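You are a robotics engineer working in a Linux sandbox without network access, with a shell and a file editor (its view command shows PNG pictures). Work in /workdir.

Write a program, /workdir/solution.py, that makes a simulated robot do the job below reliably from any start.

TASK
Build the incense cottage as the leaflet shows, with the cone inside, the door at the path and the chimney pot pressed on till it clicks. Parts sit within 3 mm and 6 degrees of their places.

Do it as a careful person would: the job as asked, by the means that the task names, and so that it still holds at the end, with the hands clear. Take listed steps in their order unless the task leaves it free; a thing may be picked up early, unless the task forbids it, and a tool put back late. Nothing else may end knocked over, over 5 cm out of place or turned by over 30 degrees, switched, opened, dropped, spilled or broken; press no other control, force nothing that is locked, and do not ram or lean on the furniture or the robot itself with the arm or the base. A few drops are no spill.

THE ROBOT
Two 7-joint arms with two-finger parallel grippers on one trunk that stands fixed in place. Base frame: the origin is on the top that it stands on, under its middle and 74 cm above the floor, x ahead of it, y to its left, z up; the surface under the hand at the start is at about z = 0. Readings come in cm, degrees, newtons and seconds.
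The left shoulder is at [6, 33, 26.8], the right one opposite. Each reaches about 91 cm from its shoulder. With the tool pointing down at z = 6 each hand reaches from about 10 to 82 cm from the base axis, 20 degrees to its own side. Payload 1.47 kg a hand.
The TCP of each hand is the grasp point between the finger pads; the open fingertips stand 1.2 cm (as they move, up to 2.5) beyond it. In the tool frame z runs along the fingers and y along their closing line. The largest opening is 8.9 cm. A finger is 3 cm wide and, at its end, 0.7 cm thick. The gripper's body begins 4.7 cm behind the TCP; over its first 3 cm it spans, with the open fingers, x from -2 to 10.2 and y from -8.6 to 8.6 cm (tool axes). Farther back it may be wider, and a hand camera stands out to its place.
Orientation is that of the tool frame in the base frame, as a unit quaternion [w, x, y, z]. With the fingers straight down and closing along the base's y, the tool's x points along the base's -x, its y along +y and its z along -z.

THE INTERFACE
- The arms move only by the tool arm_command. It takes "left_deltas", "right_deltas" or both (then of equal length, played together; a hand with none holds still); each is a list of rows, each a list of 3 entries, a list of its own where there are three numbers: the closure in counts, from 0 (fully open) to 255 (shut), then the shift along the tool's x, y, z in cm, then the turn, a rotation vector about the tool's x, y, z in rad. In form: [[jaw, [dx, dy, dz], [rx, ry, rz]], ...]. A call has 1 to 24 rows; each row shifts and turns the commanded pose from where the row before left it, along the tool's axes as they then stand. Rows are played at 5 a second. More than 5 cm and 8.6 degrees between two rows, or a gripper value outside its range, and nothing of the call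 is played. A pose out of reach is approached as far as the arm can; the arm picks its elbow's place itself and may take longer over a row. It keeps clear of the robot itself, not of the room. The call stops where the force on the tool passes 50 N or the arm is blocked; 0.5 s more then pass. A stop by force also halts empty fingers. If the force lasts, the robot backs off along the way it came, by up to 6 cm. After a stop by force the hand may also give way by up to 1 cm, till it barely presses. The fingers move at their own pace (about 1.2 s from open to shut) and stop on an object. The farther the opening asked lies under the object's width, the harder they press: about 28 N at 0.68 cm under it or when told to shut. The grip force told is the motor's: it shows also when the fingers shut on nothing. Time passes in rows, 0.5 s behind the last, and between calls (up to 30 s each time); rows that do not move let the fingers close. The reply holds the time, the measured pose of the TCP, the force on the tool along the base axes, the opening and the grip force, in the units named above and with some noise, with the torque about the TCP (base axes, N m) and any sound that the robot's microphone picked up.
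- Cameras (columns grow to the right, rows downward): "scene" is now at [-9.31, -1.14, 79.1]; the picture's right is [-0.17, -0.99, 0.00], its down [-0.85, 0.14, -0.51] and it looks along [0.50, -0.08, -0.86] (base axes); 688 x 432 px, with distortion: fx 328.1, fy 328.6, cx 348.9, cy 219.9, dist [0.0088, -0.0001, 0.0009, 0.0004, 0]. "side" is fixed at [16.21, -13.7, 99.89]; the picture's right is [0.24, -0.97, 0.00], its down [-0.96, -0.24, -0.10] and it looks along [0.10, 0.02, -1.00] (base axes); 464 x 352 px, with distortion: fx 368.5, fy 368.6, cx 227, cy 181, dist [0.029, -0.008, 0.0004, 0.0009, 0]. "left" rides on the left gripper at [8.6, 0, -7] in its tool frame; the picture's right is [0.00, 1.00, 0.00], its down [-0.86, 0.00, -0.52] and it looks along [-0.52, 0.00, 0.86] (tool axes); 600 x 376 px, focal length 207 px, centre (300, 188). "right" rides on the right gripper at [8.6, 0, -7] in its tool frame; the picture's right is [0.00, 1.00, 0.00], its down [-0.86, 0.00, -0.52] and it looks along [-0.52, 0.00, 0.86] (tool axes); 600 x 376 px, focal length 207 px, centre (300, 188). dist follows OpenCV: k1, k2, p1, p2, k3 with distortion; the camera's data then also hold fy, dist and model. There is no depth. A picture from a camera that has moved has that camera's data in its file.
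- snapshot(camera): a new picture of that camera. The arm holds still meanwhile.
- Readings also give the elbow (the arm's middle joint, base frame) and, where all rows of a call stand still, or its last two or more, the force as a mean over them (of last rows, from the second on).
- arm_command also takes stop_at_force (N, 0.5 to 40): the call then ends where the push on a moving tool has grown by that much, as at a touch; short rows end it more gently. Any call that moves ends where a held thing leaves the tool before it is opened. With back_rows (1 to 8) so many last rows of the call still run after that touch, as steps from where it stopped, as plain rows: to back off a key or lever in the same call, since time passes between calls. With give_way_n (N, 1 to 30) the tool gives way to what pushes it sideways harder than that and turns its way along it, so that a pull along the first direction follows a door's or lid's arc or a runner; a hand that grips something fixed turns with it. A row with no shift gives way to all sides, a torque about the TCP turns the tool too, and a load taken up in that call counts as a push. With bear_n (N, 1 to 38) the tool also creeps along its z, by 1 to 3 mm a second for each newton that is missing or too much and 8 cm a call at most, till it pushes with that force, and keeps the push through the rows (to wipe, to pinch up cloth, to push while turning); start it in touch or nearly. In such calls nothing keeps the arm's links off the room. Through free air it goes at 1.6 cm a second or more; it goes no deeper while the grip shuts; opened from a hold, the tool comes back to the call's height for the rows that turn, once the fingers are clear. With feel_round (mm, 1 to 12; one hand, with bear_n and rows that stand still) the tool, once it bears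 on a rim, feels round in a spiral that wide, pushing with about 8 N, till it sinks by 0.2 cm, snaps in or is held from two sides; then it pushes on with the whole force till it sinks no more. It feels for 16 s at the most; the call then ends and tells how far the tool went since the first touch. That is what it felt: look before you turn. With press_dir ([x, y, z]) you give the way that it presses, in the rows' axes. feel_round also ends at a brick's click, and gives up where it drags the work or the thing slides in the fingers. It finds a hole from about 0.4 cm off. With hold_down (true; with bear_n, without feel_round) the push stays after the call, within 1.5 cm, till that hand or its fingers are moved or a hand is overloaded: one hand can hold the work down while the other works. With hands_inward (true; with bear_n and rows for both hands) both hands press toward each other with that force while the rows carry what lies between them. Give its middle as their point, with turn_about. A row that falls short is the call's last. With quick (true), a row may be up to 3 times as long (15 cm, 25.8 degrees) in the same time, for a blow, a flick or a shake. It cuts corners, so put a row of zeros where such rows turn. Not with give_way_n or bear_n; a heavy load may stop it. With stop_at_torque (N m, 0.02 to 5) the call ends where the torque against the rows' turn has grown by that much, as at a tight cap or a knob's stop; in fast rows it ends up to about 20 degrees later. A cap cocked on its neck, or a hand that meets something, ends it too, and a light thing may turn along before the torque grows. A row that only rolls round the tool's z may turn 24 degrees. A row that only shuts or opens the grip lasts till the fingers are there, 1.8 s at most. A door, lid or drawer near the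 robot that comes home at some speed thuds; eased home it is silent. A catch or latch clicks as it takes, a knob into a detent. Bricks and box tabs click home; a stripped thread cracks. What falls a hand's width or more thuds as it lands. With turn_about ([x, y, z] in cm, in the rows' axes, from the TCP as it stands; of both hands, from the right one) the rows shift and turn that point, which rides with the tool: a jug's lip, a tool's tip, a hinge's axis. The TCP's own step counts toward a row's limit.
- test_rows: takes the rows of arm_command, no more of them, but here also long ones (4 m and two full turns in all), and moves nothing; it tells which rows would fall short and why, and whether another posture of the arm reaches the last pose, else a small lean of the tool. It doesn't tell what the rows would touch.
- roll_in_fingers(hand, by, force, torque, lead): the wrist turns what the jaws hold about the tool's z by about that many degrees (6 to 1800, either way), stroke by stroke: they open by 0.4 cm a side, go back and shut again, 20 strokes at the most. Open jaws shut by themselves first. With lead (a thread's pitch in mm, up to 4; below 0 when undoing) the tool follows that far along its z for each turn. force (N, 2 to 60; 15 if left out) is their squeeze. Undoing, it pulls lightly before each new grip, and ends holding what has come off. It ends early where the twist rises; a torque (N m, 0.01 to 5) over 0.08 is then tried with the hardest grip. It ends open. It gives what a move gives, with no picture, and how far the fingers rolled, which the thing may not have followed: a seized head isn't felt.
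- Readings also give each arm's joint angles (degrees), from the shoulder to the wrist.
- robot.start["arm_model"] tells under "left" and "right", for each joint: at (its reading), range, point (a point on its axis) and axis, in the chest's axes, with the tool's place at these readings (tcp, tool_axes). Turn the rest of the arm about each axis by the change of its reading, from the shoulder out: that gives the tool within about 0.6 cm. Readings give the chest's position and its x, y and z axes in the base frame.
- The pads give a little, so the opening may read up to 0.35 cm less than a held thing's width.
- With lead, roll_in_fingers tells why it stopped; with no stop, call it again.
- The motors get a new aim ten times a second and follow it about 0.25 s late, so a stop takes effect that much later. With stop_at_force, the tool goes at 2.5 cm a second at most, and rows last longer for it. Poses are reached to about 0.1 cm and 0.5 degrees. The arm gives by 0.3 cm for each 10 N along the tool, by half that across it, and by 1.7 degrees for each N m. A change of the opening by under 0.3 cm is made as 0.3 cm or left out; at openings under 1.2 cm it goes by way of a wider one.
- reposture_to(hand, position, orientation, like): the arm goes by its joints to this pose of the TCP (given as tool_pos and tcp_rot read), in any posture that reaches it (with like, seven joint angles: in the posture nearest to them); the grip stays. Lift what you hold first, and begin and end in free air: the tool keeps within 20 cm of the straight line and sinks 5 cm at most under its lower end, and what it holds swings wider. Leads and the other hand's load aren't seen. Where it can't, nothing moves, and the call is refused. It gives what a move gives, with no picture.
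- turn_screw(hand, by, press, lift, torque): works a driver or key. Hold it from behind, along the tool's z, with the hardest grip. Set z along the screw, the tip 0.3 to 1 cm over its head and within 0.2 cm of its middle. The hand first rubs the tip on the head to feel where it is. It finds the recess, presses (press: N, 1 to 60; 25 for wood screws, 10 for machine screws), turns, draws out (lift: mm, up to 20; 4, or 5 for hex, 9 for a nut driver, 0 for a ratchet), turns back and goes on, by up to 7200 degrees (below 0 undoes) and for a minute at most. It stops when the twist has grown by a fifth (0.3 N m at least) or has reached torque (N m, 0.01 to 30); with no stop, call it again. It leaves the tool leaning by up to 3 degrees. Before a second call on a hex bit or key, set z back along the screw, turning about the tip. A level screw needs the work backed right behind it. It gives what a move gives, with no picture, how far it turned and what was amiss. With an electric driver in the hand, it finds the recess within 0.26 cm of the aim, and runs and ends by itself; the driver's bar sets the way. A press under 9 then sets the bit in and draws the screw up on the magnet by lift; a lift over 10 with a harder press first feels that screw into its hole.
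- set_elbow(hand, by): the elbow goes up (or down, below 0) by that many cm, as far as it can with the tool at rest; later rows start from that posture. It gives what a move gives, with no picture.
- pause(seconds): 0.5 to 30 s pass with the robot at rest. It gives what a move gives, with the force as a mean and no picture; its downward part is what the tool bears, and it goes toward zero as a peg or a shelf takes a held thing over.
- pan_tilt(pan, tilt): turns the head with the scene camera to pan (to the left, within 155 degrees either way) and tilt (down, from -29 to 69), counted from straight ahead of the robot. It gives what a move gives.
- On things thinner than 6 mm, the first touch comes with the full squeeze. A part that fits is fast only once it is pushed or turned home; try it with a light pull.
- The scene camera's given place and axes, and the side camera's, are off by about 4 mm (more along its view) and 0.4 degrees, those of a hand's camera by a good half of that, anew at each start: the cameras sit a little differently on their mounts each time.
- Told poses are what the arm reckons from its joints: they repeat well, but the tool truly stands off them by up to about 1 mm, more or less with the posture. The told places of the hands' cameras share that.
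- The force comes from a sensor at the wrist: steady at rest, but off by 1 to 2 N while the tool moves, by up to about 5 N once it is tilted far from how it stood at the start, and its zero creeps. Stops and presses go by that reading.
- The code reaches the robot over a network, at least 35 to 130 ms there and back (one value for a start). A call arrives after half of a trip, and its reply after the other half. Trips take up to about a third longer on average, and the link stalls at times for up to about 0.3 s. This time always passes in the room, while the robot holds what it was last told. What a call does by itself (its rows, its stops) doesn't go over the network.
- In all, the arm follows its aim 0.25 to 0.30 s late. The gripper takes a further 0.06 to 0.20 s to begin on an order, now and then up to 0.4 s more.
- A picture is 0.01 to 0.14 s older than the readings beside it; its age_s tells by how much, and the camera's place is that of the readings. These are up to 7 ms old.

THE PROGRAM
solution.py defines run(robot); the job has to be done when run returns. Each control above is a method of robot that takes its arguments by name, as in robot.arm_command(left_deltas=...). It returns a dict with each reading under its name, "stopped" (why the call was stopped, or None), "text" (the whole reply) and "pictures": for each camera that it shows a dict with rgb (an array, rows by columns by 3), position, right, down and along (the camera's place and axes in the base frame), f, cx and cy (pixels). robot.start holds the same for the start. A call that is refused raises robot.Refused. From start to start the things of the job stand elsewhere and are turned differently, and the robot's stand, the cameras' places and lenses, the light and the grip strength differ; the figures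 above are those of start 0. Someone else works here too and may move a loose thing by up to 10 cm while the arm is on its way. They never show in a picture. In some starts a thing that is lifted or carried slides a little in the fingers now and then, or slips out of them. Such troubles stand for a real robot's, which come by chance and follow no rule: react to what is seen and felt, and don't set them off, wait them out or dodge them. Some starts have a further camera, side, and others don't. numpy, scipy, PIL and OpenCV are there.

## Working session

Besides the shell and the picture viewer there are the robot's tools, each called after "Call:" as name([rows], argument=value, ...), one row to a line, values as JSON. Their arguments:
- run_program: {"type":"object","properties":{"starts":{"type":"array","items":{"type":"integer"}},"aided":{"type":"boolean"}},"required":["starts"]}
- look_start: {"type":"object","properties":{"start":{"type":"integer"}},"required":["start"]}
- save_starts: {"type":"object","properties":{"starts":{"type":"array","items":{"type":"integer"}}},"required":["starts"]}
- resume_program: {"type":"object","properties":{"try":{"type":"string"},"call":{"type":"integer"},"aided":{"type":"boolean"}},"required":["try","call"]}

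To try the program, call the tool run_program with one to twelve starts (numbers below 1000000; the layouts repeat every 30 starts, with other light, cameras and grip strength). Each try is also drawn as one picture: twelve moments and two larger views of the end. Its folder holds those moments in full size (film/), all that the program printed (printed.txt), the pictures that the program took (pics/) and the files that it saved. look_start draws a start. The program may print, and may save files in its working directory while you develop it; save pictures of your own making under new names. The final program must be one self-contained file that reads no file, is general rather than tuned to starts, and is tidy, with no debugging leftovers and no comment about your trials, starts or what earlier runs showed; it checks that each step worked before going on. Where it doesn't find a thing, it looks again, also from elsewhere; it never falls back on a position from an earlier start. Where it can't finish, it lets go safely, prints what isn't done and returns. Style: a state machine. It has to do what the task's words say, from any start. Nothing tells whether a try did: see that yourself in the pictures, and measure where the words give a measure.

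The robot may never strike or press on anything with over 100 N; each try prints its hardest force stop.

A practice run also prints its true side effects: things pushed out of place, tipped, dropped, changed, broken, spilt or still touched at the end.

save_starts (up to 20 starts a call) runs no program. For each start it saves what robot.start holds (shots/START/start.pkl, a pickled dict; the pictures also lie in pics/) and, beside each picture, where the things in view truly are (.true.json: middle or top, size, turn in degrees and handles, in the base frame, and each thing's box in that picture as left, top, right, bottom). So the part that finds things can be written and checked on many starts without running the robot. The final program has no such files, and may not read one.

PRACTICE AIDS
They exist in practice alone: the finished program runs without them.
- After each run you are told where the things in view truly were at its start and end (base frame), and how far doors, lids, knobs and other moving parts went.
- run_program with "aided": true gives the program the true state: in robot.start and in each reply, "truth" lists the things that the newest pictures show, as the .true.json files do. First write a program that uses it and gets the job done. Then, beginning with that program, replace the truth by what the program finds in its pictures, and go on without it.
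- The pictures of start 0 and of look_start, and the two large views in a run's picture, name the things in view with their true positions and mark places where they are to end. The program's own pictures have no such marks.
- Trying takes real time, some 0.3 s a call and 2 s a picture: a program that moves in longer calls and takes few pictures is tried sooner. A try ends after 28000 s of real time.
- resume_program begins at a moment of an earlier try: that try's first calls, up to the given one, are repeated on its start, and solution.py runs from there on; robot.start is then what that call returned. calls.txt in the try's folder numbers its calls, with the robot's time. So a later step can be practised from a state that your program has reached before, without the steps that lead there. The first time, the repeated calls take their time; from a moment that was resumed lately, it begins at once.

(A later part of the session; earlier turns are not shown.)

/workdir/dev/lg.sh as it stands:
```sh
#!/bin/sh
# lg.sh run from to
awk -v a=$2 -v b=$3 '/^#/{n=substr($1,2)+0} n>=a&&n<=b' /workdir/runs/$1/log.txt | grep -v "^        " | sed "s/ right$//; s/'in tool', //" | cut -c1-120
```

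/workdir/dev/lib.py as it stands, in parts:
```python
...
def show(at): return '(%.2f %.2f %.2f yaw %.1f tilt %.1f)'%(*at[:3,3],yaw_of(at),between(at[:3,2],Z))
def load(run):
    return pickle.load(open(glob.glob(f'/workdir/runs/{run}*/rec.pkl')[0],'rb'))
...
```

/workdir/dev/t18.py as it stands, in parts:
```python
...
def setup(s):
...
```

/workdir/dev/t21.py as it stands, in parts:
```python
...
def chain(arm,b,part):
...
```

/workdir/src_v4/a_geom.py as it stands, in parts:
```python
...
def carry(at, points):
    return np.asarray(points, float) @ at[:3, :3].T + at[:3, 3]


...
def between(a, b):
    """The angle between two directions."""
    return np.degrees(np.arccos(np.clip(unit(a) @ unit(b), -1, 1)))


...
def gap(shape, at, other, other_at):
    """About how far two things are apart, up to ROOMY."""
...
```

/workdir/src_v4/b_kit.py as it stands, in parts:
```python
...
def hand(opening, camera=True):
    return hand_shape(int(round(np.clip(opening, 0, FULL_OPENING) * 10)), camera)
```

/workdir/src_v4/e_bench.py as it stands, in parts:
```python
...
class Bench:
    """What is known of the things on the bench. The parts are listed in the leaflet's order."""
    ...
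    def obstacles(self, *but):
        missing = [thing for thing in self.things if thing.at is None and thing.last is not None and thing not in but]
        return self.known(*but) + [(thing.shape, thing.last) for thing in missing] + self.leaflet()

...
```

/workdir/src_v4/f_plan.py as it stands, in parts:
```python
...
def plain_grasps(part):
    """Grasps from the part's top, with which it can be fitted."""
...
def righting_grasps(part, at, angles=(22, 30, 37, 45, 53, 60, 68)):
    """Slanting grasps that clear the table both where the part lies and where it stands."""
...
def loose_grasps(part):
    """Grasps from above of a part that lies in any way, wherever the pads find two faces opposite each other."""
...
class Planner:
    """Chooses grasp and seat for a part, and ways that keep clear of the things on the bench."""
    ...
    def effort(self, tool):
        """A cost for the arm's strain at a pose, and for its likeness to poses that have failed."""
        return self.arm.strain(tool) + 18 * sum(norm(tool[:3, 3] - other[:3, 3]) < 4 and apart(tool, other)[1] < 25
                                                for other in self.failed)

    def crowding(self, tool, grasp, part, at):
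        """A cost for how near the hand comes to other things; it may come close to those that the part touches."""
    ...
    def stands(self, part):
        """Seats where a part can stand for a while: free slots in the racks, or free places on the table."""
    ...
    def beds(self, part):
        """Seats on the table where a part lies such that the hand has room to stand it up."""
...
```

Call:
run_program(starts=[44,48,53,54,55,56], aided=true)

```text
start 44: the program ran to its end; ended at 500 s after 280 calls; force stops 0; side effects: none; picture: runs/036_start44/film.png
truly, at the start (base frame, cm): cottage base middle [35.3, -12.9, 1.2], turned -96.0 degrees; door wall middle [31.8, 12.1, 4.9], turned -112.0 degrees; two-window wall middle [36.6, 10.1, 4.9], turned -112.0 degrees; end wall middle [33.6, -32.6, 4.9], turned -95.0 degrees; end wall middle [38.8, -33.0, 4.9], turned -95.0 degrees; tall fir middle [41.5, 8.2, 6.0], turned -112.0 degrees; short fir middle [28.4, -32.2, 4.5], turned -95.0 degrees; burner cup middle [22.8, 6.0, 1.1], turned -88.0 degrees; incense cone middle [21.5, -28.5, 1.7], turned -105.0 degrees; cottage roof middle [50.2, -7.7, 3.6], turned -87.0 degrees; chimney pot middle [47.0, -34.8, 1.3], turned -118.0 degrees; mould divider middle [35.8, -53.5, 4.7], turned -90.0 degrees; mould divider middle [31.2, -53.5, 4.7], turned -90.0 degrees; mould divider middle [40.4, -53.5, 4.7], turned -90.0 degrees; mould divider middle [26.6, -53.5, 4.7], turned -90.0 degrees; divider rack middle [33.5, -53.5, 1.0], turned -90.0 degrees
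truly, at the end (base frame, cm): cottage base middle [35.3, -12.9, 1.2], turned -96.0 degrees; door wall middle [33.5, -9.5, 5.3], turned -95.0 degrees; two-window wall middle [40.6, -10.3, 5.3], turned -96.0 degrees; end wall middle [36.6, -14.7, 5.3], turned -5.0 degrees; end wall middle [37.4, -5.2, 5.3], turned -6.0 degrees; tall fir middle [38.6, -20.1, 6.4], turned 85.0 degrees; short fir middle [32.1, -20.3, 4.9], turned -95.0 degrees; burner cup middle [37.1, -9.9, 2.6], turned -71.0 degrees; incense cone middle [37.0, -9.9, 4.7], turned -6.0 degrees; cottage roof middle [37.1, -9.9, 12.0], turned 84.0 degrees; chimney pot middle [37.1, -9.9, 15.9], turned 62.0 degrees; panel rack middle [33.6, -32.6, 1.0], turned -94.0 degrees; cottage leaflet middle [64.9, -12.0, 13.3], turned -90.0 degrees; vanity slab middle [36.0, 49.0, 1.0], turned -90.0 degrees; wall rack middle [36.6, 10.1, 1.0], turned -112.0 degrees
37:FELT [0.18 0.18 0.09]; 55:FELT [-0.09 -0.26  0.04]; snap; 84:FELT [0.02 0.06 0.03] | cpu 52 real 611

start 48: the program ran to its end; ended at 499 s after 289 calls; force stops 0; side effects: none; picture: runs/036_start48/film.png
truly, at the start (base frame, cm): cottage base middle [32.0, -12.3, 1.2], turned -95.0 degrees; door wall middle [30.0, 5.8, 4.9], turned -92.0 degrees; two-window wall middle [35.2, 5.6, 4.9], turned -92.0 degrees; end wall middle [33.5, -32.1, 4.9], turned -80.0 degrees; end wall middle [38.7, -31.2, 4.9], turned -80.0 degrees; tall fir middle [40.3, 5.5, 6.0], turned -92.0 degrees; short fir middle [28.4, -33.0, 4.5], turned -80.0 degrees; burner cup middle [27.7, 17.1, 1.1], turned -149.0 degrees; incense cone middle [14.1, -16.8, 1.7], turned 161.0 degrees; cottage roof middle [47.8, -9.0, 3.6], turned -92.0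 degrees; chimney pot middle [45.7, -21.4, 1.3], turned -174.0 degrees; cottage leaflet middle [65.1, -9.2, 13.3], turned -90.0 degrees; mould divider middle [35.8, -53.5, 4.7], turned -90.0 degrees; mould divider middle [31.2, -53.5, 4.7], turned -90.0 degrees; mould divider middle [40.4, -53.5, 4.7], turned -90.0 degrees; wall rack middle [35.2, 5.6, 1.0], turned -92.0 degrees
truly, at the end (base frame, cm): cottage base middle [32.0, -12.3, 1.2], turned -95.0 degrees; door wall middle [30.1, -8.9, 5.3], turned -94.0 degrees; two-window wall middle [37.2, -9.5, 5.3], turned 85.0 degrees; end wall middle [33.2, -14.0, 5.3], turned -5.0 degrees; end wall middle [34.0, -4.5, 5.3], turned 175.0 degrees; tall fir middle [35.4, -19.4, 6.4], turned 87.0 degrees; short fir middle [28.9, -19.7, 4.9], turned -95.0 degrees; burner cup middle [33.7, -9.3, 2.6], turned -151.0 degrees; incense cone middle [33.7, -9.2, 4.7], turned -99.0 degrees; cottage roof middle [33.6, -9.2, 12.0], turned 85.0 degrees; chimney pot middle [33.6, -9.2, 15.9], turned -11.0 degrees; wall rack middle [35.2, 5.6, 1.0], turned -91.0 degrees; vanity slab middle [36.0, 49.0, 1.0], turned -90.0 degrees; panel rack middle [33.5, -32.1, 1.0], turned -80.0 degrees; cottage leaflet middle [65.1, -9.2, 13.3], turned -90.0 degrees
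37:FELT [0.04 0.12 0.  ]; 46:FELT [ 0.12  0.09 -0.04]; snap; 95:UNSEATED chimney pot 0.62 0.72 0.31 0.2; 97:examine chimney p | cpu 50 real 588

start 53: the program ran to its end; ended at 342 s after 172 calls; force stops 0; side effects: none; picture: runs/036_start53/film.png
truly, at the start (base frame, cm): cottage base middle [34.2, -12.9, 1.2], turned -84.0 degrees; door wall middle [27.6, 11.8, 4.9], turned -108.0 degrees; two-window wall middle [32.6, 10.1, 4.9], turned -108.0 degrees; end wall middle [28.0, -32.2, 4.9], turned -83.0 degrees; end wall middle [33.1, -31.6, 4.9], turned -83.0 degrees; tall fir middle [37.5, 8.5, 6.0], turned -108.0 degrees; short fir middle [22.8, -32.9, 4.5], turned -83.0 degrees; burner cup middle [19.8, -1.4, 1.1], turned -25.0 degrees; incense cone middle [14.8, -18.2, 1.7], turned 26.0 degrees; cottage roof middle [50.2, -8.8, 3.6], turned -87.0 degrees; chimney pot middle [47.4, -26.5, 1.3], turned 140.0 degrees; mould divider middle [40.4, -53.5, 4.7], turned -90.0 degrees; mould divider middle [35.8, -53.5, 4.7], turned -90.0 degrees; mould divider middle [31.2, -53.5, 4.7], turned -90.0 degrees; mould divider middle [26.6, -53.5, 4.7], turned -90.0 degrees; divider rack middle [33.5, -53.5, 1.0], turned -90.0 degrees
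truly, at the end (base frame, cm): cottage base middle [34.2, -12.9, 1.2], turned -84.0 degrees; door wall middle [27.6, 11.8, 4.9], turned -108.0 degrees; two-window wall middle [38.8, -9.2, 5.3], turned 97.0 degrees; end wall middle [28.0, -32.2, 4.9], turned -83.0 degrees; end wall middle [38.2, -33.8, 1.7], turned -83.0 degrees; tall fir middle [37.5, 8.5, 6.0], turned -108.0 degrees; short fir middle [22.8, -32.9, 4.5], turned -83.0 degrees; burner cup middle [35.2, -9.5, 2.6], turned -25.0 degrees; incense cone middle [35.2, -9.5, 4.7], turned 105.0 degrees; cottage roof middle [50.2, -8.8, 3.6], turned -87.0 degrees; chimney pot middle [47.4, -26.5, 1.3], turned 140.0 degrees; mould divider middle [40.4, -53.5, 4.7], turned -90.0 degrees; mould divider middle [35.8, -53.5, 4.7], turned -90.0 degrees; panel rack middle [28.0, -32.2, 1.0], turned -83.0 degrees; mould divider middle [31.2, -53.5, 4.7], turned -90.0 degrees; mould divider middle [26.6, -53.5, 4.7], turned -90.0 degrees
Not done: the hand cannot get at the outer end wall. Not in place: outer end wall, inner end wall, door wall, roof, chimney pot, short fir, tall fir.
35:STOP  the held thing left the tool; the comm; 35:TRAVEL FAILED stopped in row 5 (right hand):; 36:lost outer end; 36:LOST outer end wall [ 33.99 -29.94  18.99]; 37:survey outer end; 39:examine outer end; 43:STOP  the held thing left the tool; the comm; 43:TRAVEL FAILED stopped in row 4 (right hand):; 44:lost outer end; 44:LOST outer end wall [ 38.54 -32.92  13.6 ]; 45:survey outer end; 47:examine outer end | cpu 85 real 393

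start 54: the program ran to its end; ended at 556 s after 320 calls; force stops 0; side effects: none; picture: runs/036_start54/film.png
truly, at the start (base frame, cm): cottage base middle [33.4, -22.0, 1.2], turned -96.0 degrees; door wall middle [29.6, 0.7, 4.9], turned -114.0 degrees; two-window wall middle [34.3, -1.4, 4.9], turned -114.0 degrees; end wall middle [35.4, -42.5, 4.9], turned -86.0 degrees; end wall middle [40.6, -42.1, 4.9], turned -86.0 degrees; tall fir middle [39.1, -3.5, 6.0], turned -114.0 degrees; short fir middle [30.2, -42.8, 4.5], turned -86.0 degrees; burner cup middle [51.7, -1.9, 1.1], turned -106.0 degrees; incense cone middle [20.6, -19.3, 1.7], turned -142.0 degrees; cottage roof middle [50.5, -18.0, 3.6], turned -90.0 degrees; chimney pot middle [49.6, -34.4, 1.3], turned -85.0 degrees; mould divider middle [40.4, -63.5, 4.7], turned -90.0 degrees; mould divider middle [35.8, -63.5, 4.7], turned -90.0 degrees; mould divider middle [31.2, -63.5, 4.7], turned -90.0 degrees; panel rack middle [35.4, -42.5, 1.0], turned -86.0 degrees; mould divider middle [26.6, -63.5, 4.7], turned -90.0 degrees
truly, at the end (base frame, cm): cottage base middle [33.4, -22.0, 1.2], turned -96.0 degrees; door wall middle [31.6, -18.5, 5.3], turned 84.0 degrees; two-window wall middle [38.7, -19.3, 5.3], turned 84.0 degrees; end wall middle [34.7, -23.7, 5.3], turned -5.0 degrees; end wall middle [35.6, -14.2, 5.3], turned 175.0 degrees; tall fir middle [36.7, -29.2, 6.4], turned 84.0 degrees; short fir middle [30.1, -29.3, 4.9], turned -96.0 degrees; burner cup middle [35.1, -18.9, 2.6], turned -26.0 degrees; incense cone middle [35.1, -18.8, 4.7], turned -42.0 degrees; cottage roof middle [35.1, -18.9, 12.0], turned 84.0 degrees; chimney pot middle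 [35.1, -18.9, 15.9], turned 87.0 degrees; wall rack middle [34.3, -1.4, 1.0], turned -114.0 degrees; panel rack middle [35.4, -42.5, 1.0], turned -86.0 degrees; cottage leaflet middle [64.9, -22.0, 13.3], turned -90.0 degrees; vanity slab middle [36.0, 39.0, 1.0], turned -90.0 degrees
7:TAKE FAILED None None; 8:survey burner cu; 79:settle chimney p; 80:retry chimney p; snap; 104:UNSEATED two-window wall 0.79 0.89 0.6 2.6; 106:examine two-windo; 106:SET elbow [4.5, -37.31, 56.21] | cpu 52 real 649

start 55: the program ran to its end; ended at 529 s after 303 calls; force stops 0; side effects: none; picture: runs/036_start55/film.png
truly, at the start (base frame, cm): cottage base middle [30.9, -13.0, 1.2], turned -93.0 degrees; door wall middle [28.9, 6.1, 4.9], turned -92.0 degrees; two-window wall middle [34.1, 5.9, 4.9], turned -92.0 degrees; end wall middle [29.9, -33.9, 4.9], turned -92.0 degrees; end wall middle [35.1, -34.1, 4.9], turned -92.0 degrees; tall fir middle [39.3, 5.8, 6.0], turned -92.0 degrees; short fir middle [24.7, -33.8, 4.5], turned -92.0 degrees; burner cup middle [12.8, -14.1, 1.1], turned 169.0 degrees; incense cone middle [20.2, -25.1, 1.7], turned 175.0 degrees; cottage roof middle [45.1, -11.5, 3.6], turned -88.0 degrees; chimney pot middle [43.0, -23.4, 1.3], turned -62.0 degrees; mould divider middle [35.4, -53.5, 4.7], turned -90.0 degrees; mould divider middle [30.8, -53.5, 4.7], turned -90.0 degrees; mould divider middle [26.2, -53.5, 4.7], turned -90.0 degrees; divider rack middle [28.5, -53.5, 1.0], turned -90.0 degrees; mould divider middle [21.6, -53.5, 4.7], turned -90.0 degrees
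truly, at the end (base frame, cm): cottage base middle [30.8, -13.0, 1.2], turned -93.0 degrees; door wall middle [28.9, -9.6, 5.3], turned -92.0 degrees; two-window wall middle [36.0, -10.0, 5.3], turned 87.0 degrees; end wall middle [32.6, -5.1, 5.3], turned -3.0 degrees; end wall middle [32.1, -14.6, 5.3], turned -3.0 degrees; tall fir middle [34.5, -20.0, 6.4], turned 85.0 degrees; short fir middle [27.9, -20.5, 4.9], turned 87.0 degrees; burner cup middle [32.4, -9.8, 2.6], turned 169.0 degrees; incense cone middle [32.3, -9.7, 4.7], turned -46.0 degrees; cottage roof middle [32.5, -9.8, 12.0], turned 87.0 degrees; chimney pot middle [32.5, -9.8, 15.9], turned -63.0 degrees; vanity slab middle [31.0, 49.0, 1.0], turned -90.0 degrees; cottage leaflet middle [59.9, -12.0, 13.3], turned -90.0 degrees; panel rack middle [29.9, -33.9, 1.0], turned -92.0 degrees; wall rack middle [34.1, 5.9, 1.0], turned -92.0 degrees
37:FELT [0.08 0.01 0.  ]; 55:FELT [-0.04 -0.2  -0.05]; 75:UNSEATED outer end wall 0.65 0.86 0.35 4.0; 77:examine outer end; snap; 86:FELT [0.04 0.07 0.03]; 88:UNSEATED chimney pot 0.3 0.8 0.24 4.6; 90:examine chimney p | cpu 48 real 642

start 56: the program ran to its end; ended at 541 s after 318 calls; force stops 0; side effects: none; picture: runs/036_start56/film.png
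truly, at the start (base frame, cm): cottage base middle [36.8, -11.6, 1.2], turned -90.0 degrees; door wall middle [38.9, 12.5, 4.9], turned -118.0 degrees; two-window wall middle [43.5, 10.1, 4.9], turned -118.0 degrees; end wall middle [29.3, -29.5, 4.9], turned -87.0 degrees; end wall middle [34.5, -29.2, 4.9], turned -87.0 degrees; tall fir middle [48.1, 7.6, 6.0], turned -118.0 degrees; short fir middle [24.1, -29.8, 4.5], turned -87.0 degrees; burner cup middle [18.6, -13.0, 1.1], turned 141.0 degrees; incense cone middle [26.3, -8.6, 1.7], turned 98.0 degrees; cottage roof middle [50.5, -8.0, 3.6], turned -90.0 degrees; chimney pot middle [41.7, -28.0, 1.3], turned -158.0 degrees; wall rack middle [43.5, 10.1, 1.0], turned -118.0 degrees; mould divider middle [40.4, -53.5, 4.7], turned -90.0 degrees; mould divider middle [35.8, -53.5, 4.7], turned -90.0 degrees; cottage leaflet middle [64.9, -12.0, 13.3], turned -90.0 degrees; mould divider middle [31.2, -53.5, 4.7], turned -90.0 degrees
truly, at the end (base frame, cm): cottage base middle [36.7, -11.6, 1.2], turned -90.0 degrees; door wall middle [34.6, -8.5, 5.3], turned 90.0 degrees; two-window wall middle [41.7, -8.3, 5.3], turned 90.0 degrees; end wall middle [38.2, -13.2, 5.3], turned 1.0 degrees; end wall middle [38.1, -3.6, 5.3], turned 0.0 degrees; tall fir middle [40.8, -18.4, 6.4], turned 92.0 degrees; short fir middle [34.3, -19.3, 4.9], turned 90.0 degrees; burner cup middle [38.1, -8.4, 2.6], turned 63.0 degrees; incense cone middle [38.1, -8.4, 4.7], turned 98.0 degrees; cottage roof middle [38.3, -8.4, 12.0], turned 90.0 degrees; chimney pot middle [38.3, -8.4, 15.9], turned 119.0 degrees; cottage leaflet middle [64.9, -12.0, 13.3], turned -90.0 degrees; panel rack middle [29.2, -29.5, 1.0], turned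 -87.0 degrees; vanity slab middle [36.0, 49.0, 1.0], turned -90.0 degrees; wall rack middle [43.5, 10.1, 1.0], turned -118.0 degrees
7:TAKE FAILED None None; 8:survey burner cu; 15:FELT [-0.05  0.09  0.07]; 60:FELT [-0.01  0.2  -0.06]; 79:settle chimney p; 80:retry chimney p; snap; 93:FELT [-0.02  0.08  0.07]; 95:UNSEATED chimney pot 0.4 0.85 0.37 4.2; 97:examine chimney p | cpu 55 real 656
```

```bash
cd /workdir && python3 dev/chk.py 036; dev/lg.sh 036_start53 30 60
```

```text
036_start44 worst 0.14 pot 15.9 []
036_start48 worst 0.09 pot 15.9 []
036_start53 worst 27.78 pot 1.3 ['door wall 22.13 tilt 0 yaw 24', 'end wall 19.52 tilt 0 yaw 89', 'end wall 19.98 tilt 111 yaw 89', 'cottage roof 17.16 tilt 0 yaw 3', 'chimney pot 25.44 tilt 0 yaw 0', 'short fir 15.58 tilt 0 yaw 1', 'tall fir 27.78 tilt 0 yaw 24']
036_start54 worst 0.17 pot 15.9 []
036_start55 worst 0.19 pot 15.9 []
036_start56 worst 0.20 pot 15.9 []
#30 175s/221/34 verify two-window wall
    picture 21 ([38.8, -9.2, 5.3], 97.0, 0, [0.13, -0.11, 9.3])
    picture 22 ([38.8, -9.2, 5.3], 97.0, 0, [3.05, -0.11, 10.98])
    refit base 0.98 [-0.03  0.01  0.01] 0.1
    seat incense cone 0.87 0.93 0.13 0.9
    seat two-window wall 0.91 0.89 0.04 0.9
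#31 178s/225/34 choose two-window wall
#32 178s/225/34 plan outer end wall
    option 1.2 base [35. -5.  2.]  tilts 0 0 rolls 274.0 142.0
#33 178s/226/35 approach outer end wall
    picture 23 ([33.1, -31.6, 4.9], -83.0, 0, [0.01, 0.03, 10.6])
    refit outer end wall 0.95 [ 0.01 -0.01 -0.  ] 0.1
#34 184s/229/35 take outer end wall
    picture 24 ([33.1, -31.6, 4.9], -83.0, 0, [0.02, -0.06, 3.51])
    refit outer end wall 0.95 [ 0.02 -0.01 -0.  ] 0.0
    gripped 0.88 [-0.1, -0.2, -0.3] [ 0.025 -0.034 -0.017]
#35 192s/236/35 carry outer end wall
    STOP  the held thing left the tool; the commanded pose is now the measured one
    TRAVEL FAILED stopped in row 5 (right hand): the held thing left the tool; the commanded pose is now the measured on
#36 193s/237/35 lost outer end wall
    LOST outer end wall [ 33.99 -29.94  18.99]
#37 196s/239/35 survey outer end wall
    picture 25 ([28.0, -32.2, 4.9], -83.0, 0, [-11.92, 19.3, 28.04])
    picture 26 ([28.0, -32.2, 4.9], -83.0, 0, [-10.17, -1.83, 28.13])
    picture 27 ([28.0, -32.2, 4.9], -83.0, 0, [-29.88, 26.07, 28.13])
    refit base 0.94 [-0.04  0.01  0.07] 0.1
    refit rack 0.85 [-0.01 -0.05  0.1 ] 0.0
    refit rack 0.66 [-0.06  0.01  0.05] 0.0
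    refit inner end wall 0.9 [-0.05 -0.    0.04] 0.2
    refit door wall 0.91 [ 0.01 -0.06  0.08] 0.1
    refit roof 0.92 [-0.02 -0.    0.03] 0.0
    refit chimney pot 0.95 [-0.02 -0.01  0.05] 0.4
    refit short fir 0.84 [-0.    0.03  0.03] 0.3
    refit tall fir 0.86 [-0.02 -0.04  0.07] 0.7
    seat incense cone 0.86 0.87 0.07 2.8
    seat two-window wall 0.93 0.92 0.07 0.5
    candidate outer end wall 0.36 [ 38.8 -31.    1.9]
    candidate outer end wall 0.43 [ 41.5 -30.7   2.2]
    candidate outer end wall 0.33 [ 38.1 -32.7   2. ]
    candidate outer end wall 0.4 [ 38.7 -34.    1.9]
    candidate outer end wall 0.4 [ 36.2 -32.8   1.7]
    candidate outer end wall 0.37 [ 38.3 -29.7   1.9]
    candidate outer end wall 0.45 [30.7 -9.8  1.9]
    faces []
    fallen outer end wall 0.97 (array([ 38.2, -32.7,   1.9]), 108)
#38 214s/270/50 choose outer end wall
#39 214s/270/50 examine outer end wall
    picture 28 ([38.3, -32.7, 1.8], -91.0, 108, [2.86, -0.14, 12.07])
    picture 29 ([28.0, -32.2, 4.9], -83.0, 0, [-4.62, 6.8, 8.96])
    picture 30 ([28.0, -32.2, 4.9], -83.0, 0, [-4.39, -7.01, 8.98])
    picture 31 ([38.3, -32.7, 1.8], -91.0, 108, [2.97, 0.16, 12.08])
    fallen outer end wall 0.94 (array([ 38.2, -32.8,   1.8]), 108)
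#40 250s/302/58 plan outer end wall
    option 0.7 table [16. -2.  0.] makeshift tilts 18 3 rolls 270.0 172.0
#41 250s/307/59 approach outer end wall
    picture 32 ([38.3, -32.7, 1.8], -91.0, 108, [1.04, 2.33, 7.96])
    refit outer end wall 0.94 [ 0.   -0.01  0.  ] 0.1
#42 263s/311/59 take outer end wall
    picture 33 ([38.3, -32.7, 1.8], -91.0, 108, [1.02, 0.12, 1.36])
    refit outer end wall 0.94 [ 0.   -0.   -0.03] 0.3
    gripped 7.44 [0.6, -0.2, -0.4] [-0.029  0.021  0.01 ]
#43 272s/319/59 carry outer end wall
    STOP  the held thing left the tool; the commanded pose is now the measured one
    TRAVEL FAILED stopped in row 4 (right hand): the held thing left the tool; the commanded pose is now the measured on
#44 273s/322/59 lost outer end wall
    LOST outer end wall [ 38.54 -32.92  13.6 ]
#45 276s/324/59 survey outer end wall
    picture 34 ([28.0, -32.2, 4.9], -83.0, 0, [-12.16, 19.19, 28.06])
    picture 35 ([28.0, -32.2, 4.9], -83.0, 0, [-10.24, -1.76, 28.15])
    picture 36 ([28.0, -32.2, 4.9], -83.0, 0, [-29.96, 26.16, 28.06])
    refit base 0.94 [-0.01  0.   -0.02] 0.0
    refit rack 0.84 [-0.01  0.02 -0.04] 0.0
    refit rack 0.65 [ 0.02  0.   -0.01] 0.1
    refit inner end wall 0.95 [ 0.02 -0.01  0.  ] 0.2
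    refit door wall 0.91 [-0.03  0.02 -0.04] 0.1
    refit roof 0.92 [-0.    0.01 -0.02] 0.0
    refit chimney pot 0.96 [ 0.01  0.   -0.01] 0.7
    refit short fir 0.82 [0.03 0.   0.  ] 1.6
    refit tall fir 0.85 [ 0.    0.02 -0.  ] 1.1
    seat incense cone 0.75 0.54 0.38 13.9
    seat two-window wall 0.92 0.95 0.06 0.7
    candidate outer end wall 0.53 [ 41.1 -31.2   2.3]
    candidate outer end wall 0.38 [ 38.5 -32.7   1.9]
    candidate outer end wall 0.54 [ 41.1 -31.3   2.2]
    candidate outer end wall 0.48 [ 52.6 -54.4   2. ]
    candidate outer end wall 0.39 [ 38.3 -33.8   2.1]
    candidate outer end wall 0.42 [ 38.8 -30.1   1.8]
    candidate outer end wall 0.37 [ 36.7 -33.2   2.1]
    faces []
    fallen outer end wall 0.99 (array([ 38.1, -33.9,   1.8]), 111)
#46 295s/356/76 choose outer end wall
#47 295s/356/76 examine outer end wall
    picture 37 ([38.2, -33.8, 1.7], -83.0, 111, [2.73, -0.08, 12.02])
    picture 38 ([28.0, -32.2, 4.9], -83.0, 0, [-5.11, 6.24, 8.87])
    picture 39 ([28.0, -32.2, 4.9], -83.0, 0, [-3.79, -7.6, 8.92])
    picture 40 ([38.2, -33.8, 1.7], -83.0, 111, [2.98, 0.13, 12.11])
    fallen outer end wall 0.96 (array([ 38.1, -33.8,   1.8]), 111)
#48 332s/387/84 plan outer end wall
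#49 332s/388/85 finish outer end wall
```

View /workdir/runs/036_start53/film.png

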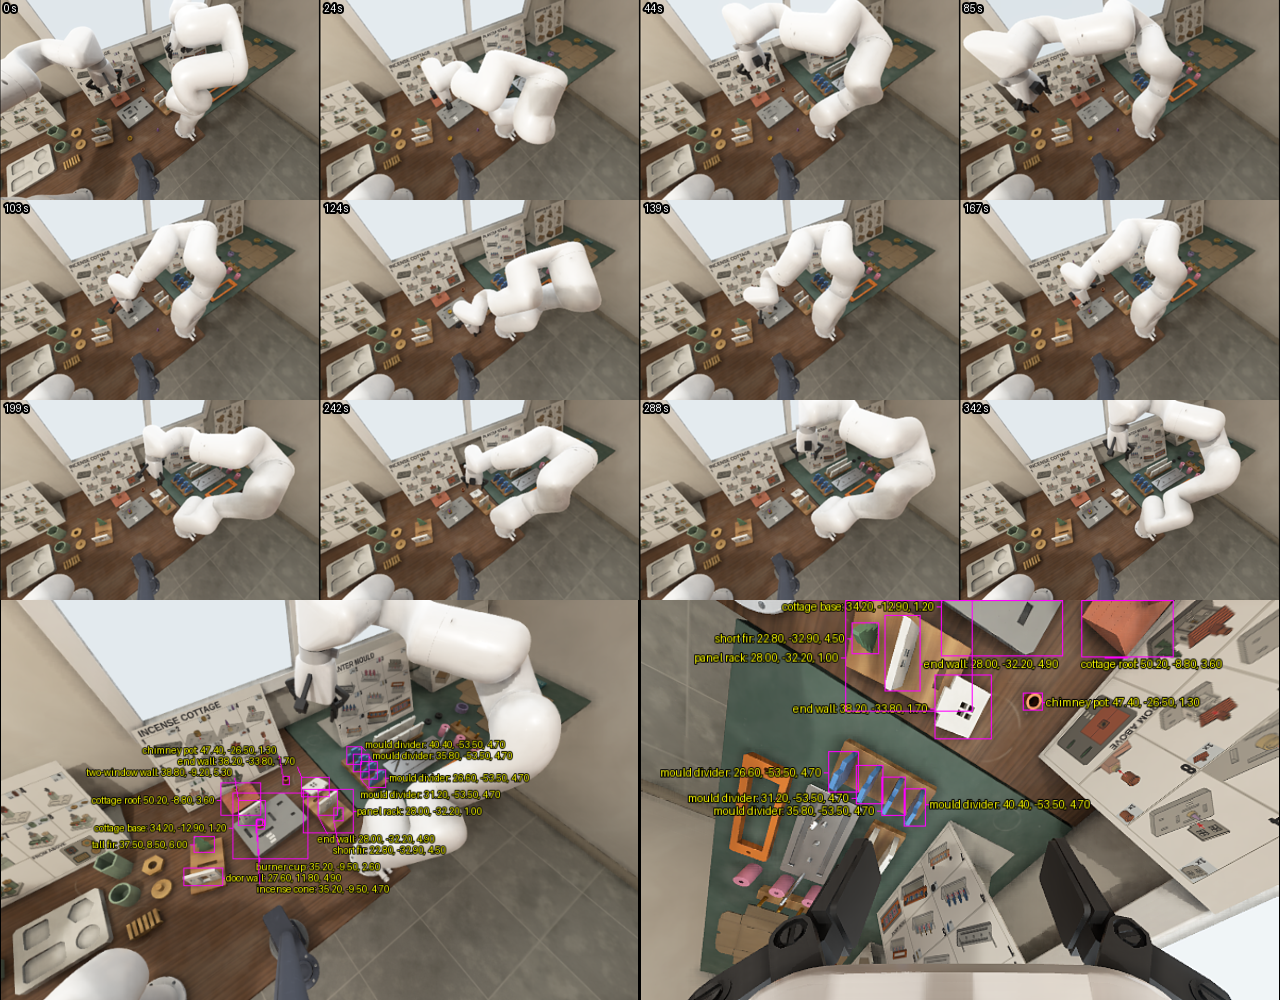

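```bash
cd /workdir && cat dev/lib.py; cat dev/t21.py; cat dev/resume.py; cat dev/pic.py
```

```text
"""Loads the sources into one namespace for offline work."""
import glob,json,pickle,sys,time,os
os.chdir('/workdir')
for _f in sorted(glob.glob('/workdir/src/*.py')):
    exec(compile(open(_f).read(),_f,'exec'))
SH={'cottage base':(BASE,0),'door wall':(DOOR_WALL,2),'two-window wall':(WINDOW_WALL,2),'end wall':(END_WALL,2),'tall fir':(TALL_FIR,2),'short fir':(SHORT_FIR,2),'burner cup':(CUP,0),'incense cone':(CONE,0),'cottage roof':(ROOF,0),'chimney pot':(POT,0)}
def truth(s):
    th={}
    for f in glob.glob(f'/workdir/shots/{s%30}/pics/*.true.json'):
        for t in json.load(open(f))['things']: th[(t['name'],tuple(t['centre']))]=t
    out=[(t['name'],SH[t['name']][0],flat(*t['centre'][:2],SH[t['name']][1],t['yaw'])) for t in th.values() if t['name'] in SH]
    for n,_,at in list(out):
        if n=='two-window wall': out.append(('rack',RACK,shifted(at,[0,0,-2])))
        if n=='short fir': out.append(('rack',RACK,at@pose([0,5.2,-2])))
    return out
def tool_of(r,h):
    w,x,y,z=r[h+'_tcp_rot']; return pose(r[h+'_tool_pos'],Rotation.from_quat([x,y,z,w]).as_matrix())
def draw(p,things,scale=2,col=(0,255,0),im=None,others=()):
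    if im is None: im=cv2.resize(np.clip(p.rgb,0,255).astype(np.uint8)[...,::-1],None,fx=scale,fy=scale,interpolation=cv2.INTER_CUBIC)
    for sh,at in things:
        i,px,n,rim=p.outline(sh,at,others)
        for q in px: cv2.circle(im,tuple(np.int32(np.round(((q+.5)*scale-.5)*8))),4,col,-1,cv2.LINE_AA,3)
    return im
def mont(ims,cols,flip=True):
    ims=[i[::-1,::-1] if flip else i for i in ims]
    h=max(i.shape[0] for i in ims); w=max(i.shape[1] for i in ims)
    out=np.zeros(((len(ims)+cols-1)//cols*h,cols*w,3),np.uint8)
    for k,i in enumerate(ims): out[k//cols*h:k//cols*h+i.shape[0],k%cols*w:k%cols*w+i.shape[1]]=i
    return out
def show(at): return '(%.2f %.2f %.2f yaw %.1f tilt %.1f)'%(*at[:3,3],yaw_of(at),between(at[:3,2],Z))
def load(run):
    return pickle.load(open(glob.glob(f'/workdir/runs/{run}*/rec.pkl')[0],'rb'))
def picture(d,camera=None):
    if camera is None:
        camera=Camera(); camera.correction=d['correction']; camera.grey=d['grey']; camera.calibrated=d['calibrated']
    return Picture(d['data'],camera,d['tool'],d['opening'])
def crop(p,pt,things,half=45,sc=7,extra=(),others=()):
    im=draw(p,things,sc,others=others)
    for pts,col in extra:
        for q in p.project(pts): cv2.circle(im,tuple(np.int32(np.round(((q+.5)*sc-.5)*8))),6,col,-1,cv2.LINE_AA,3)
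    c=(p.project(pt)*sc).astype(int); h=half*sc
    return im[max(0,c[1]-h):c[1]+h,max(0,c[0]-h):c[0]+h]
def thing(d,name): return [at for n,at,_ in d['things'] if n==name][0]
def log(*a): pass
SH["wall rack"],SH["panel rack"]=[(r,0) for r in RACKS]
SIZE_MID={CUP:1.1,CONE:1.7,POT:1.25,ROOF:3.6,BASE:1.2,**{r:1.0 for r in RACKS},TALL_FIR:3.975,SHORT_FIR:2.475,WINDOW_WALL:2.875,DOOR_WALL:2.875,END_WALL:2.875}
def true_things(d):
    """upright things of a picture's truth: name, shape, pose"""
    return [(t['name'],SH[t['name']][0],flat(*t['centre'][:2],t['centre'][2]-SIZE_MID[SH[t['name']][0]],t['yaw'])) for t in d['truth'] or [] if t['name'] in SH and t['tilt']<3]
def calibrated(R):
    d=[d for d in R if d['calibrated'] and d['arm']=='right'][0]
    c=Camera(); c.correction=d['correction']; c.grey=d['grey']; c.calibrated=True; return c
# coverage of recovery planning for random fallen poses
exec(open('/workdir/dev/t18.py').read().split("if __name__")[0])
def sample(seed,ks):
    rng=np.random.default_rng(seed); s=int(rng.integers(30)); k=int(rng.choice(ks))
    arm,b=setup(s)
    if any(t.at is None for t in b.things) or not b.leaflet_foot: return None
    for p in b.parts[:k]: p.placed=True; b.move(p,p.seat.at)
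    part=b.parts[k]; a,c=part.at[:3,3].copy(),part.seat.at[:3,3]; others=b.obstacles(part)+ROBOT
    for _ in range(300):
        pt=a+(c-a)*(0 if rng.random()<.5 else rng.random())+rng.normal(0,6 if k>1 else 3,3)
        lean=90 if part.shape in TABS else {CONE:100}.get(part.shape) or rng.choice([90,90,180])
        turn=rot(Z,rng.uniform(0,360))@rot(Y if part.shape is ROOF else X,lean)@rot(Z,rng.uniform(0,360) if part.period==ROUND else 0)
        for z in (0,2.0,2.4):
            at=pose((pt-turn@part.shape.middle)*(1,1,0)+(z+0.01-(part.shape.corners@turn[2]).min())*Z,turn); mid=carry(at,part.shape.middle)*(1,1,0)+(z-.1)*Z
            if all(gap(part.shape,at,*o)>0 for o in others) and (z==0 or any(sh.depth(carry(inverse(o),mid))<0 for sh,o in b.known(part))) and mid[0]>5:
                part.at=at; return s,arm,b,part
def chain(arm,b,part):
    P=Planner(b,arm); out=[]
    for _ in range(5):
        p=(part.period==ROUND and b.square_up(part)) or P.plan(part)
        if p is None: return out+['NONE']
        if p.seat is part.seat: return out+['seat']
        t0=part.at@p.grasp.tool; part.at=p.seat.at@p.spin
        out.append('%s%s(%.0f %.0f°>%.0f°)'%(p.seat.host.name,'' if part.upright else '-bed',p.cost,between(t0[:3,2],-Z),between((part.at@p.grasp.tool)[:3,2],-Z)))
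    return out+['LOOP']
if __name__=='__main__':
    C=collections.Counter()
    for seed in eval(sys.argv[1]):
        x=sample(seed,eval(sys.argv[2]))
        if x:
            s,arm,b,part=x; m=carry(part.at,part.shape.middle).round(1); tl=round(between(part.at[:3,2],Z)); t0=time.time(); out=chain(arm,b,part); C[(out[-1],len(out))]+=1
            if out[-1]!='seat' or len(sys.argv)>3: print(seed,s,part.name,m,tl,out,'%.0fs'%(time.time()-t0))
    print(C)
# usage: resume.py run checkpoint [extra.py]
import sys,glob,pickle,subprocess
run=glob.glob('/workdir/runs/%s*'%sys.argv[1])[0]; c=pickle.load(open(run+'/ck.pkl','rb'))[int(sys.argv[2])]
subprocess.run(['/workdir/build.sh']+sys.argv[3:])
open('/workdir/solution.py','a').write('\nRESUME = %r\n'%c)
print(run.split('/')[-1],'call',c['call'],c['state'])
# pic.py run i j k ... : montage of recorded pictures with the known things drawn in
exec(open('/workdir/dev/lib.py').read())
R=load(sys.argv[1]); B=Bench(); ims=[]
for k in sys.argv[2:]:
    d=R[int(k)]; p=picture(d)
    th=[(t.shape,at) for t,(n,at,_) in zip(B.things,d['things']) if at is not None]
    ims.append(draw(p,th if os.environ.get('D') else [],1))
cv2.imwrite('/tmp/a.png',mont(ims,2))
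```

```bash
cd /workdir && D=1 python3 dev/pic.py 036_start53 37 38 39 40
```

```text
(no output)
```

View /tmp/a.png

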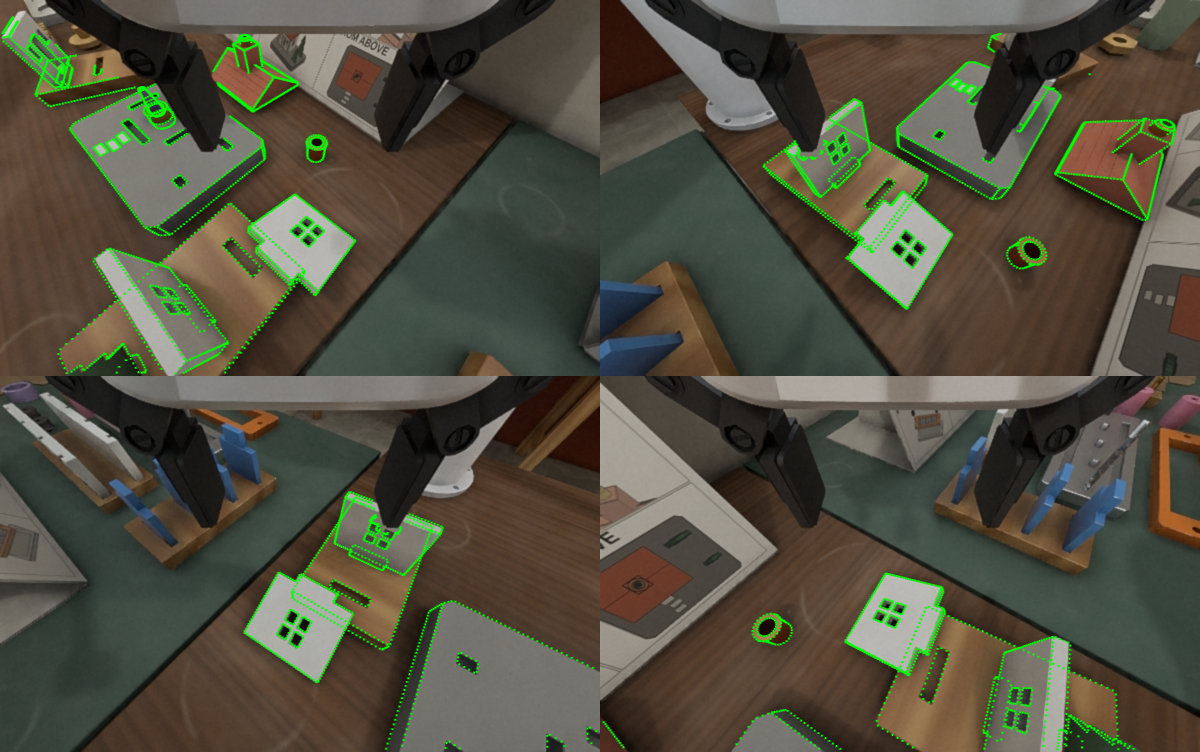

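```bash
cd /workdir && cat > dev/t22.py <<'E'
# t22.py run ckpt : replay the planner at a checkpoint
exec(open('/workdir/dev/t21.py').read().split("if __name__=='__main__':\n    C=")[0])
def at_ck(run,k):
    c=pickle.load(open(glob.glob('/workdir/runs/%s*/ck.pkl'%run)[0],'rb'))[k]
    arm,_=setup(0); b=Bench(); T=b.things+[b.table]
    for t,(at,placed) in zip(T,c['things']):
        t.at=None if at is None else np.array(at)
        if placed is not None: t.placed=placed
    b.leaflet_foot=c['foot']
    return arm,b,T[c['part']]
if __name__=='__main__':
    arm,b,part=at_ck(sys.argv[1],int(sys.argv[2])); P=Planner(b,arm)
    print(part.name,show(part.at))
    for name,gs in (('plain',plain_grasps(part)),('righting',righting_grasps(part,part.at)),('loose',loose_grasps(part))):
        for g in gs:
            tool=part.at@g.tool
            if tool[2,2]<-0.25: print(name,round(g.width,2),tool[:3,3].round(1),round(between(tool[:3,2],-Z)),'effort %.1f crowd %.1f'%(P.effort(tool),P.crowding(tool,g,part,part.at)),'low %.2f'%carry(tool,hand(g.width).corners)[:,2].min(),[ (round(gap(hand(g.opening),tool,*o),2)) for o in b.obstacles(part) if gap(hand(g.opening),tool,*o)<0.5])
    print(len(P.stands(part)),len(P.beds(part)))
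    print(chain(arm,b,part))
E
python3 dev/t22.py 036_start53 48; cat dev/t18.py
```

```text
outer end wall (35.48 -34.19 2.80 yaw 97.2 tilt 111.1)
righting 8.0 [ 40.4 -33.6   2.8] 74 effort 0.0 crowd inf low -5.95 [np.float64(-0.32), np.float64(-7.63)]
righting 8.0 [ 40.4 -33.6   2.8] 74 effort 10.7 crowd inf low -1.00 [np.float64(-0.32), np.float64(-7.48)]
righting 8.0 [ 40.1 -33.6   2.9] 66 effort 0.0 crowd inf low -4.52 [np.float64(0.48), np.float64(-7.2)]
righting 8.0 [ 40.1 -33.6   2.9] 66 effort 10.6 crowd inf low 0.62 [np.float64(0.48), np.float64(-7.22)]
righting 8.0 [ 39.9 -33.6   3. ] 58 effort 0.0 crowd inf low -2.99 [np.float64(-4.53)]
righting 8.0 [ 39.9 -33.6   3. ] 58 effort 10.5 crowd inf low 0.88 [np.float64(-4.53)]
righting 8.0 [ 39.6 -33.7   3.1] 51 effort 0.0 crowd inf low -1.58 [np.float64(-1.49)]
righting 8.0 [ 39.6 -33.7   3.1] 51 effort 10.4 crowd inf low 0.88 [np.float64(-1.49)]
righting 8.0 [ 39.3 -33.7   3.1] 43 effort 0.0 crowd 1.4 low 0.08 []
righting 8.0 [ 39.3 -33.7   3.1] 43 effort 10.3 crowd 1.4 low 0.89 []
loose 8.0 [ 40.1 -33.6   1.7] 0 effort 9.0 crowd 5.4 low 0.13 []
loose 8.0 [ 40.1 -33.6   1.7] 0 effort 0.0 crowd 1.8 low 0.13 []
loose 8.0 [ 39.1 -33.7   2. ] 0 effort 8.9 crowd inf low 0.45 [np.float64(-0.34)]
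loose 8.0 [ 39.1 -33.7   2. ] 0 effort 0.0 crowd 1.9 low 0.45 []
loose 8.0 [ 38.1 -33.9   2.4] 0 effort 8.7 crowd inf low 0.86 [np.float64(0.45), np.float64(-0.29)]
loose 8.0 [ 38.1 -33.9   2.4] 0 effort 0.0 crowd 2.1 low 0.86 [np.float64(0.45)]
loose 8.0 [ 37.1 -34.    2.8] 0 effort 8.6 crowd inf low 1.22 [np.float64(-0.46), np.float64(0.07)]
loose 8.0 [ 37.1 -34.    2.8] 0 effort 0.0 crowd inf low 1.22 [np.float64(-0.46)]
loose 8.0 [ 36.2 -34.1   3.2] 0 effort 8.4 crowd inf low 1.61 [np.float64(-0.07), np.float64(0.46)]
loose 8.0 [ 36.2 -34.1   3.2] 0 effort 0.0 crowd inf low 1.61 [np.float64(-0.07)]
loose 8.0 [ 40.3 -33.6   2.1] 15 effort 9.6 crowd 1.6 low 0.17 []
loose 8.0 [ 40.3 -33.6   2.1] 15 effort 0.0 crowd 1.6 low 0.17 []
loose 8.0 [ 39.3 -33.7   2.4] 15 effort 9.6 crowd 1.7 low 0.53 []
loose 8.0 [ 39.3 -33.7   2.4] 15 effort 0.0 crowd 1.7 low 0.53 []
loose 8.0 [ 38.4 -33.8   2.8] 15 effort 9.5 crowd 1.8 low 0.90 [np.float64(0.46)]
loose 8.0 [ 38.4 -33.8   2.8] 15 effort 0.0 crowd 1.8 low 0.90 [np.float64(0.46)]
loose 8.0 [ 37.5 -33.9   3.2] 15 effort 9.4 crowd 2.0 low 1.27 [np.float64(0.25)]
loose 8.0 [ 37.5 -33.9   3.2] 15 effort 0.0 crowd 2.0 low 1.27 [np.float64(0.25)]
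loose 8.0 [ 36.6 -34.1   3.5] 15 effort 9.3 crowd 2.1 low 1.62 [np.float64(0.28)]
loose 8.0 [ 36.6 -34.1   3.5] 15 effort 0.0 crowd 2.1 low 1.62 [np.float64(0.34)]
loose 8.0 [ 40.1 -33.6   2. ] 15 effort 8.1 crowd inf low 0.10 [np.float64(-1.23)]
loose 8.0 [ 40.1 -33.6   2. ] 15 effort 0.0 crowd 2.0 low 0.10 []
loose 8.0 [ 39.1 -33.7   2. ] 15 effort 7.9 crowd inf low 0.10 [np.float64(-1.72)]
loose 8.0 [ 39.1 -33.7   2. ] 15 effort 0.0 crowd 2.6 low 0.10 []
loose 8.0 [ 38.1 -33.9   2. ] 15 effort 7.7 crowd inf low 0.10 [np.float64(0.31), np.float64(-1.62)]
loose 8.0 [ 38.1 -33.9   2. ] 15 effort 0.0 crowd 5.5 low 0.10 [np.float64(0.31)]
loose 8.0 [ 36.9 -34.    2.4] 15 effort 7.6 crowd inf low 0.49 [np.float64(-0.52), np.float64(-0.69)]
loose 8.0 [ 36.9 -34.    2.4] 15 effort 0.1 crowd inf low 0.49 [np.float64(-0.52)]
loose 8.0 [ 35.8 -34.1   2.7] 15 effort 7.7 crowd inf low 0.79 [np.float64(-0.91), np.float64(0.09), np.float64(0.08)]
loose 8.0 [ 35.8 -34.1   2.7] 15 effort 0.5 crowd inf low 0.79 [np.float64(-0.91)]
loose 7.45 [ 38.8 -34.8   3.1] 21 effort 0.0 crowd inf low -0.12 []
loose 7.45 [ 38.8 -34.8   3.1] 21 effort 0.0 crowd inf low -0.12 []
loose 7.45 [ 38.6 -33.8   3.1] 21 effort 0.0 crowd inf low -0.12 []
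loose 7.45 [ 38.6 -33.8   3.1] 21 effort 0.0 crowd inf low -0.12 []
loose 7.45 [ 38.5 -32.8   3.1] 21 effort 0.0 crowd inf low -0.11 []
loose 7.45 [ 38.5 -32.8   3.1] 21 effort 0.0 crowd inf low -0.11 []
loose 7.45 [ 38.4 -31.8   3.1] 21 effort 0.0 crowd inf low -0.11 []
loose 7.45 [ 38.4 -31.8   3.1] 21 effort 0.0 crowd inf low -0.11 []
loose 7.45 [ 38.6 -35.1   2.7] 26 effort 0.0 crowd inf low -0.85 []
loose 7.45 [ 38.6 -35.1   2.7] 26 effort 0.0 crowd inf low -0.85 []
loose 7.45 [ 38.5 -34.1   2.7] 26 effort 0.0 crowd inf low -0.85 []
loose 7.45 [ 38.5 -34.1   2.7] 26 effort 0.0 crowd inf low -0.85 []
loose 7.45 [ 38.4 -33.    2.7] 26 effort 0.0 crowd inf low -0.83 []
loose 7.45 [ 38.4 -33.    2.7] 26 effort 0.0 crowd inf low -0.83 []
loose 7.45 [ 38.3 -32.    2.7] 26 effort 0.0 crowd inf low -0.84 []
loose 7.45 [ 38.3 -32.    2.7] 26 effort 0.0 crowd inf low -0.84 []
loose 7.45 [ 38.6 -34.6   2.7] 26 effort 0.0 crowd inf low -0.86 [np.float64(0.5)]
loose 7.45 [ 38.6 -34.6   2.7] 26 effort 0.0 crowd inf low -0.86 [np.float64(0.5)]
loose 7.45 [ 38.5 -33.5   2.7] 26 effort 0.0 crowd inf low -0.85 []
loose 7.45 [ 38.5 -33.5   2.7] 26 effort 0.0 crowd inf low -0.85 []
loose 7.45 [ 38.3 -32.5   2.7] 26 effort 0.0 crowd inf low -0.85 []
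loose 7.45 [ 38.3 -32.5   2.7] 26 effort 0.0 crowd inf low -0.85 []
2 24
['NONE']
# offline planning on true layouts
exec(open('/workdir/dev/lib.py').read())
class L: pass
def setup(s):
    st=pickle.load(open(f'/workdir/shots/{s}/start.pkl','rb')); l=L(); l.readings=st
    arm=Arm(l,'right'); b=Bench(); th={}
    for f in glob.glob(f'/workdir/shots/{s}/pics/*.true.json'):
        for t in json.load(open(f))['things']: th[(t['name'],tuple(t['centre']))]=t
    for n,sh,at in true_things(dict(truth=[dict(t,tilt=0) for t in th.values()])):
        for t in b.things:
            if t.shape is sh and t.at is None: t.at=at; break
    ww=b.parts[2]; sf=b.parts[8]
    if ww.at is not None: b.racks[0].at=shifted(ww.at,-2*Z)
    if sf.at is not None: b.racks[1].at=sf.at@pose([0,5.2,-2])
    b.leaflet_foot=[t['centre'][0]-6.5 for t in th.values() if t['name']=='cottage leaflet'][:1]; b.leaflet_foot=b.leaflet_foot[0] if b.leaflet_foot else None
    return arm,b
if __name__=='__main__':
  for s in eval(sys.argv[1]):
    arm,b=setup(s); P=Planner(b,arm); out=[]
    for part in b.parts[:int(sys.argv[2])]:
        if part.at is None or b.base.at is None or part.seat.host.at is None: continue
        p=(part.period==ROUND and b.square_up(part)) or P.plan(part)
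        if p is None: out.append(part.name+' NONE')
        elif p.cost>8 or p.seat is not part.seat:
            t=part.at@p.grasp.tool; out.append('%s %.0f/%.0f°%s'%(part.name,p.cost,between(t[:3,2],-Z),'' if p.seat is part.seat else ' via '+p.seat.host.name))
        part.placed=True; b.move(part,part.seat.at)
    print(s,'; '.join(out))
```

```bash
cd /workdir && grep -H "LOST" runs/0[123]*/log.txt | sed 's/runs\///; s/\/log.txt: */ /' | cut -c1-90; ls runs | wc -l; python3 -c "import mujoco" ; python3 -c "import pybullet"
```

```text
016_start7 LOST burner cup [ 28.31 -19.29   7.78]
016_start7 LOST burner cup [ 36.17 -10.3    7.65]
016_start7 LOST burner cup [ 35.41 -12.01   7.45]
023_start9 LOST burner cup [ 24.48 -13.29   7.52]
027_start10 LOST burner cup [ 21.51 -31.41   7.74]
027_start10 LOST burner cup [ 32.32 -19.71   7.53]
027_start7 LOST burner cup [ 29.57 -17.76   7.7 ]
027_start7 LOST inner end wall [ 42.51 -31.91  18.87]
029_start50 LOST outer end wall [ 40.15 -42.88  18.84]
029_start50 LOST tall fir [40.82 -5.38 20.59]
035_start48 LOST burner cup [31.54  6.12 16.65]
035_start52 LOST burner cup [ 30.19 -10.35   7.32]
035_start52 LOST incense cone [13.79 -2.82  9.09]
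036_start53 LOST outer end wall [ 33.99 -29.94  18.99]
036_start53 LOST outer end wall [ 38.54 -32.92  13.6 ]
72Traceback (most recent call last):
  File "<string>", line 1, in <module>
    import pybullet
ModuleNotFoundError: No module named 'pybullet'
```

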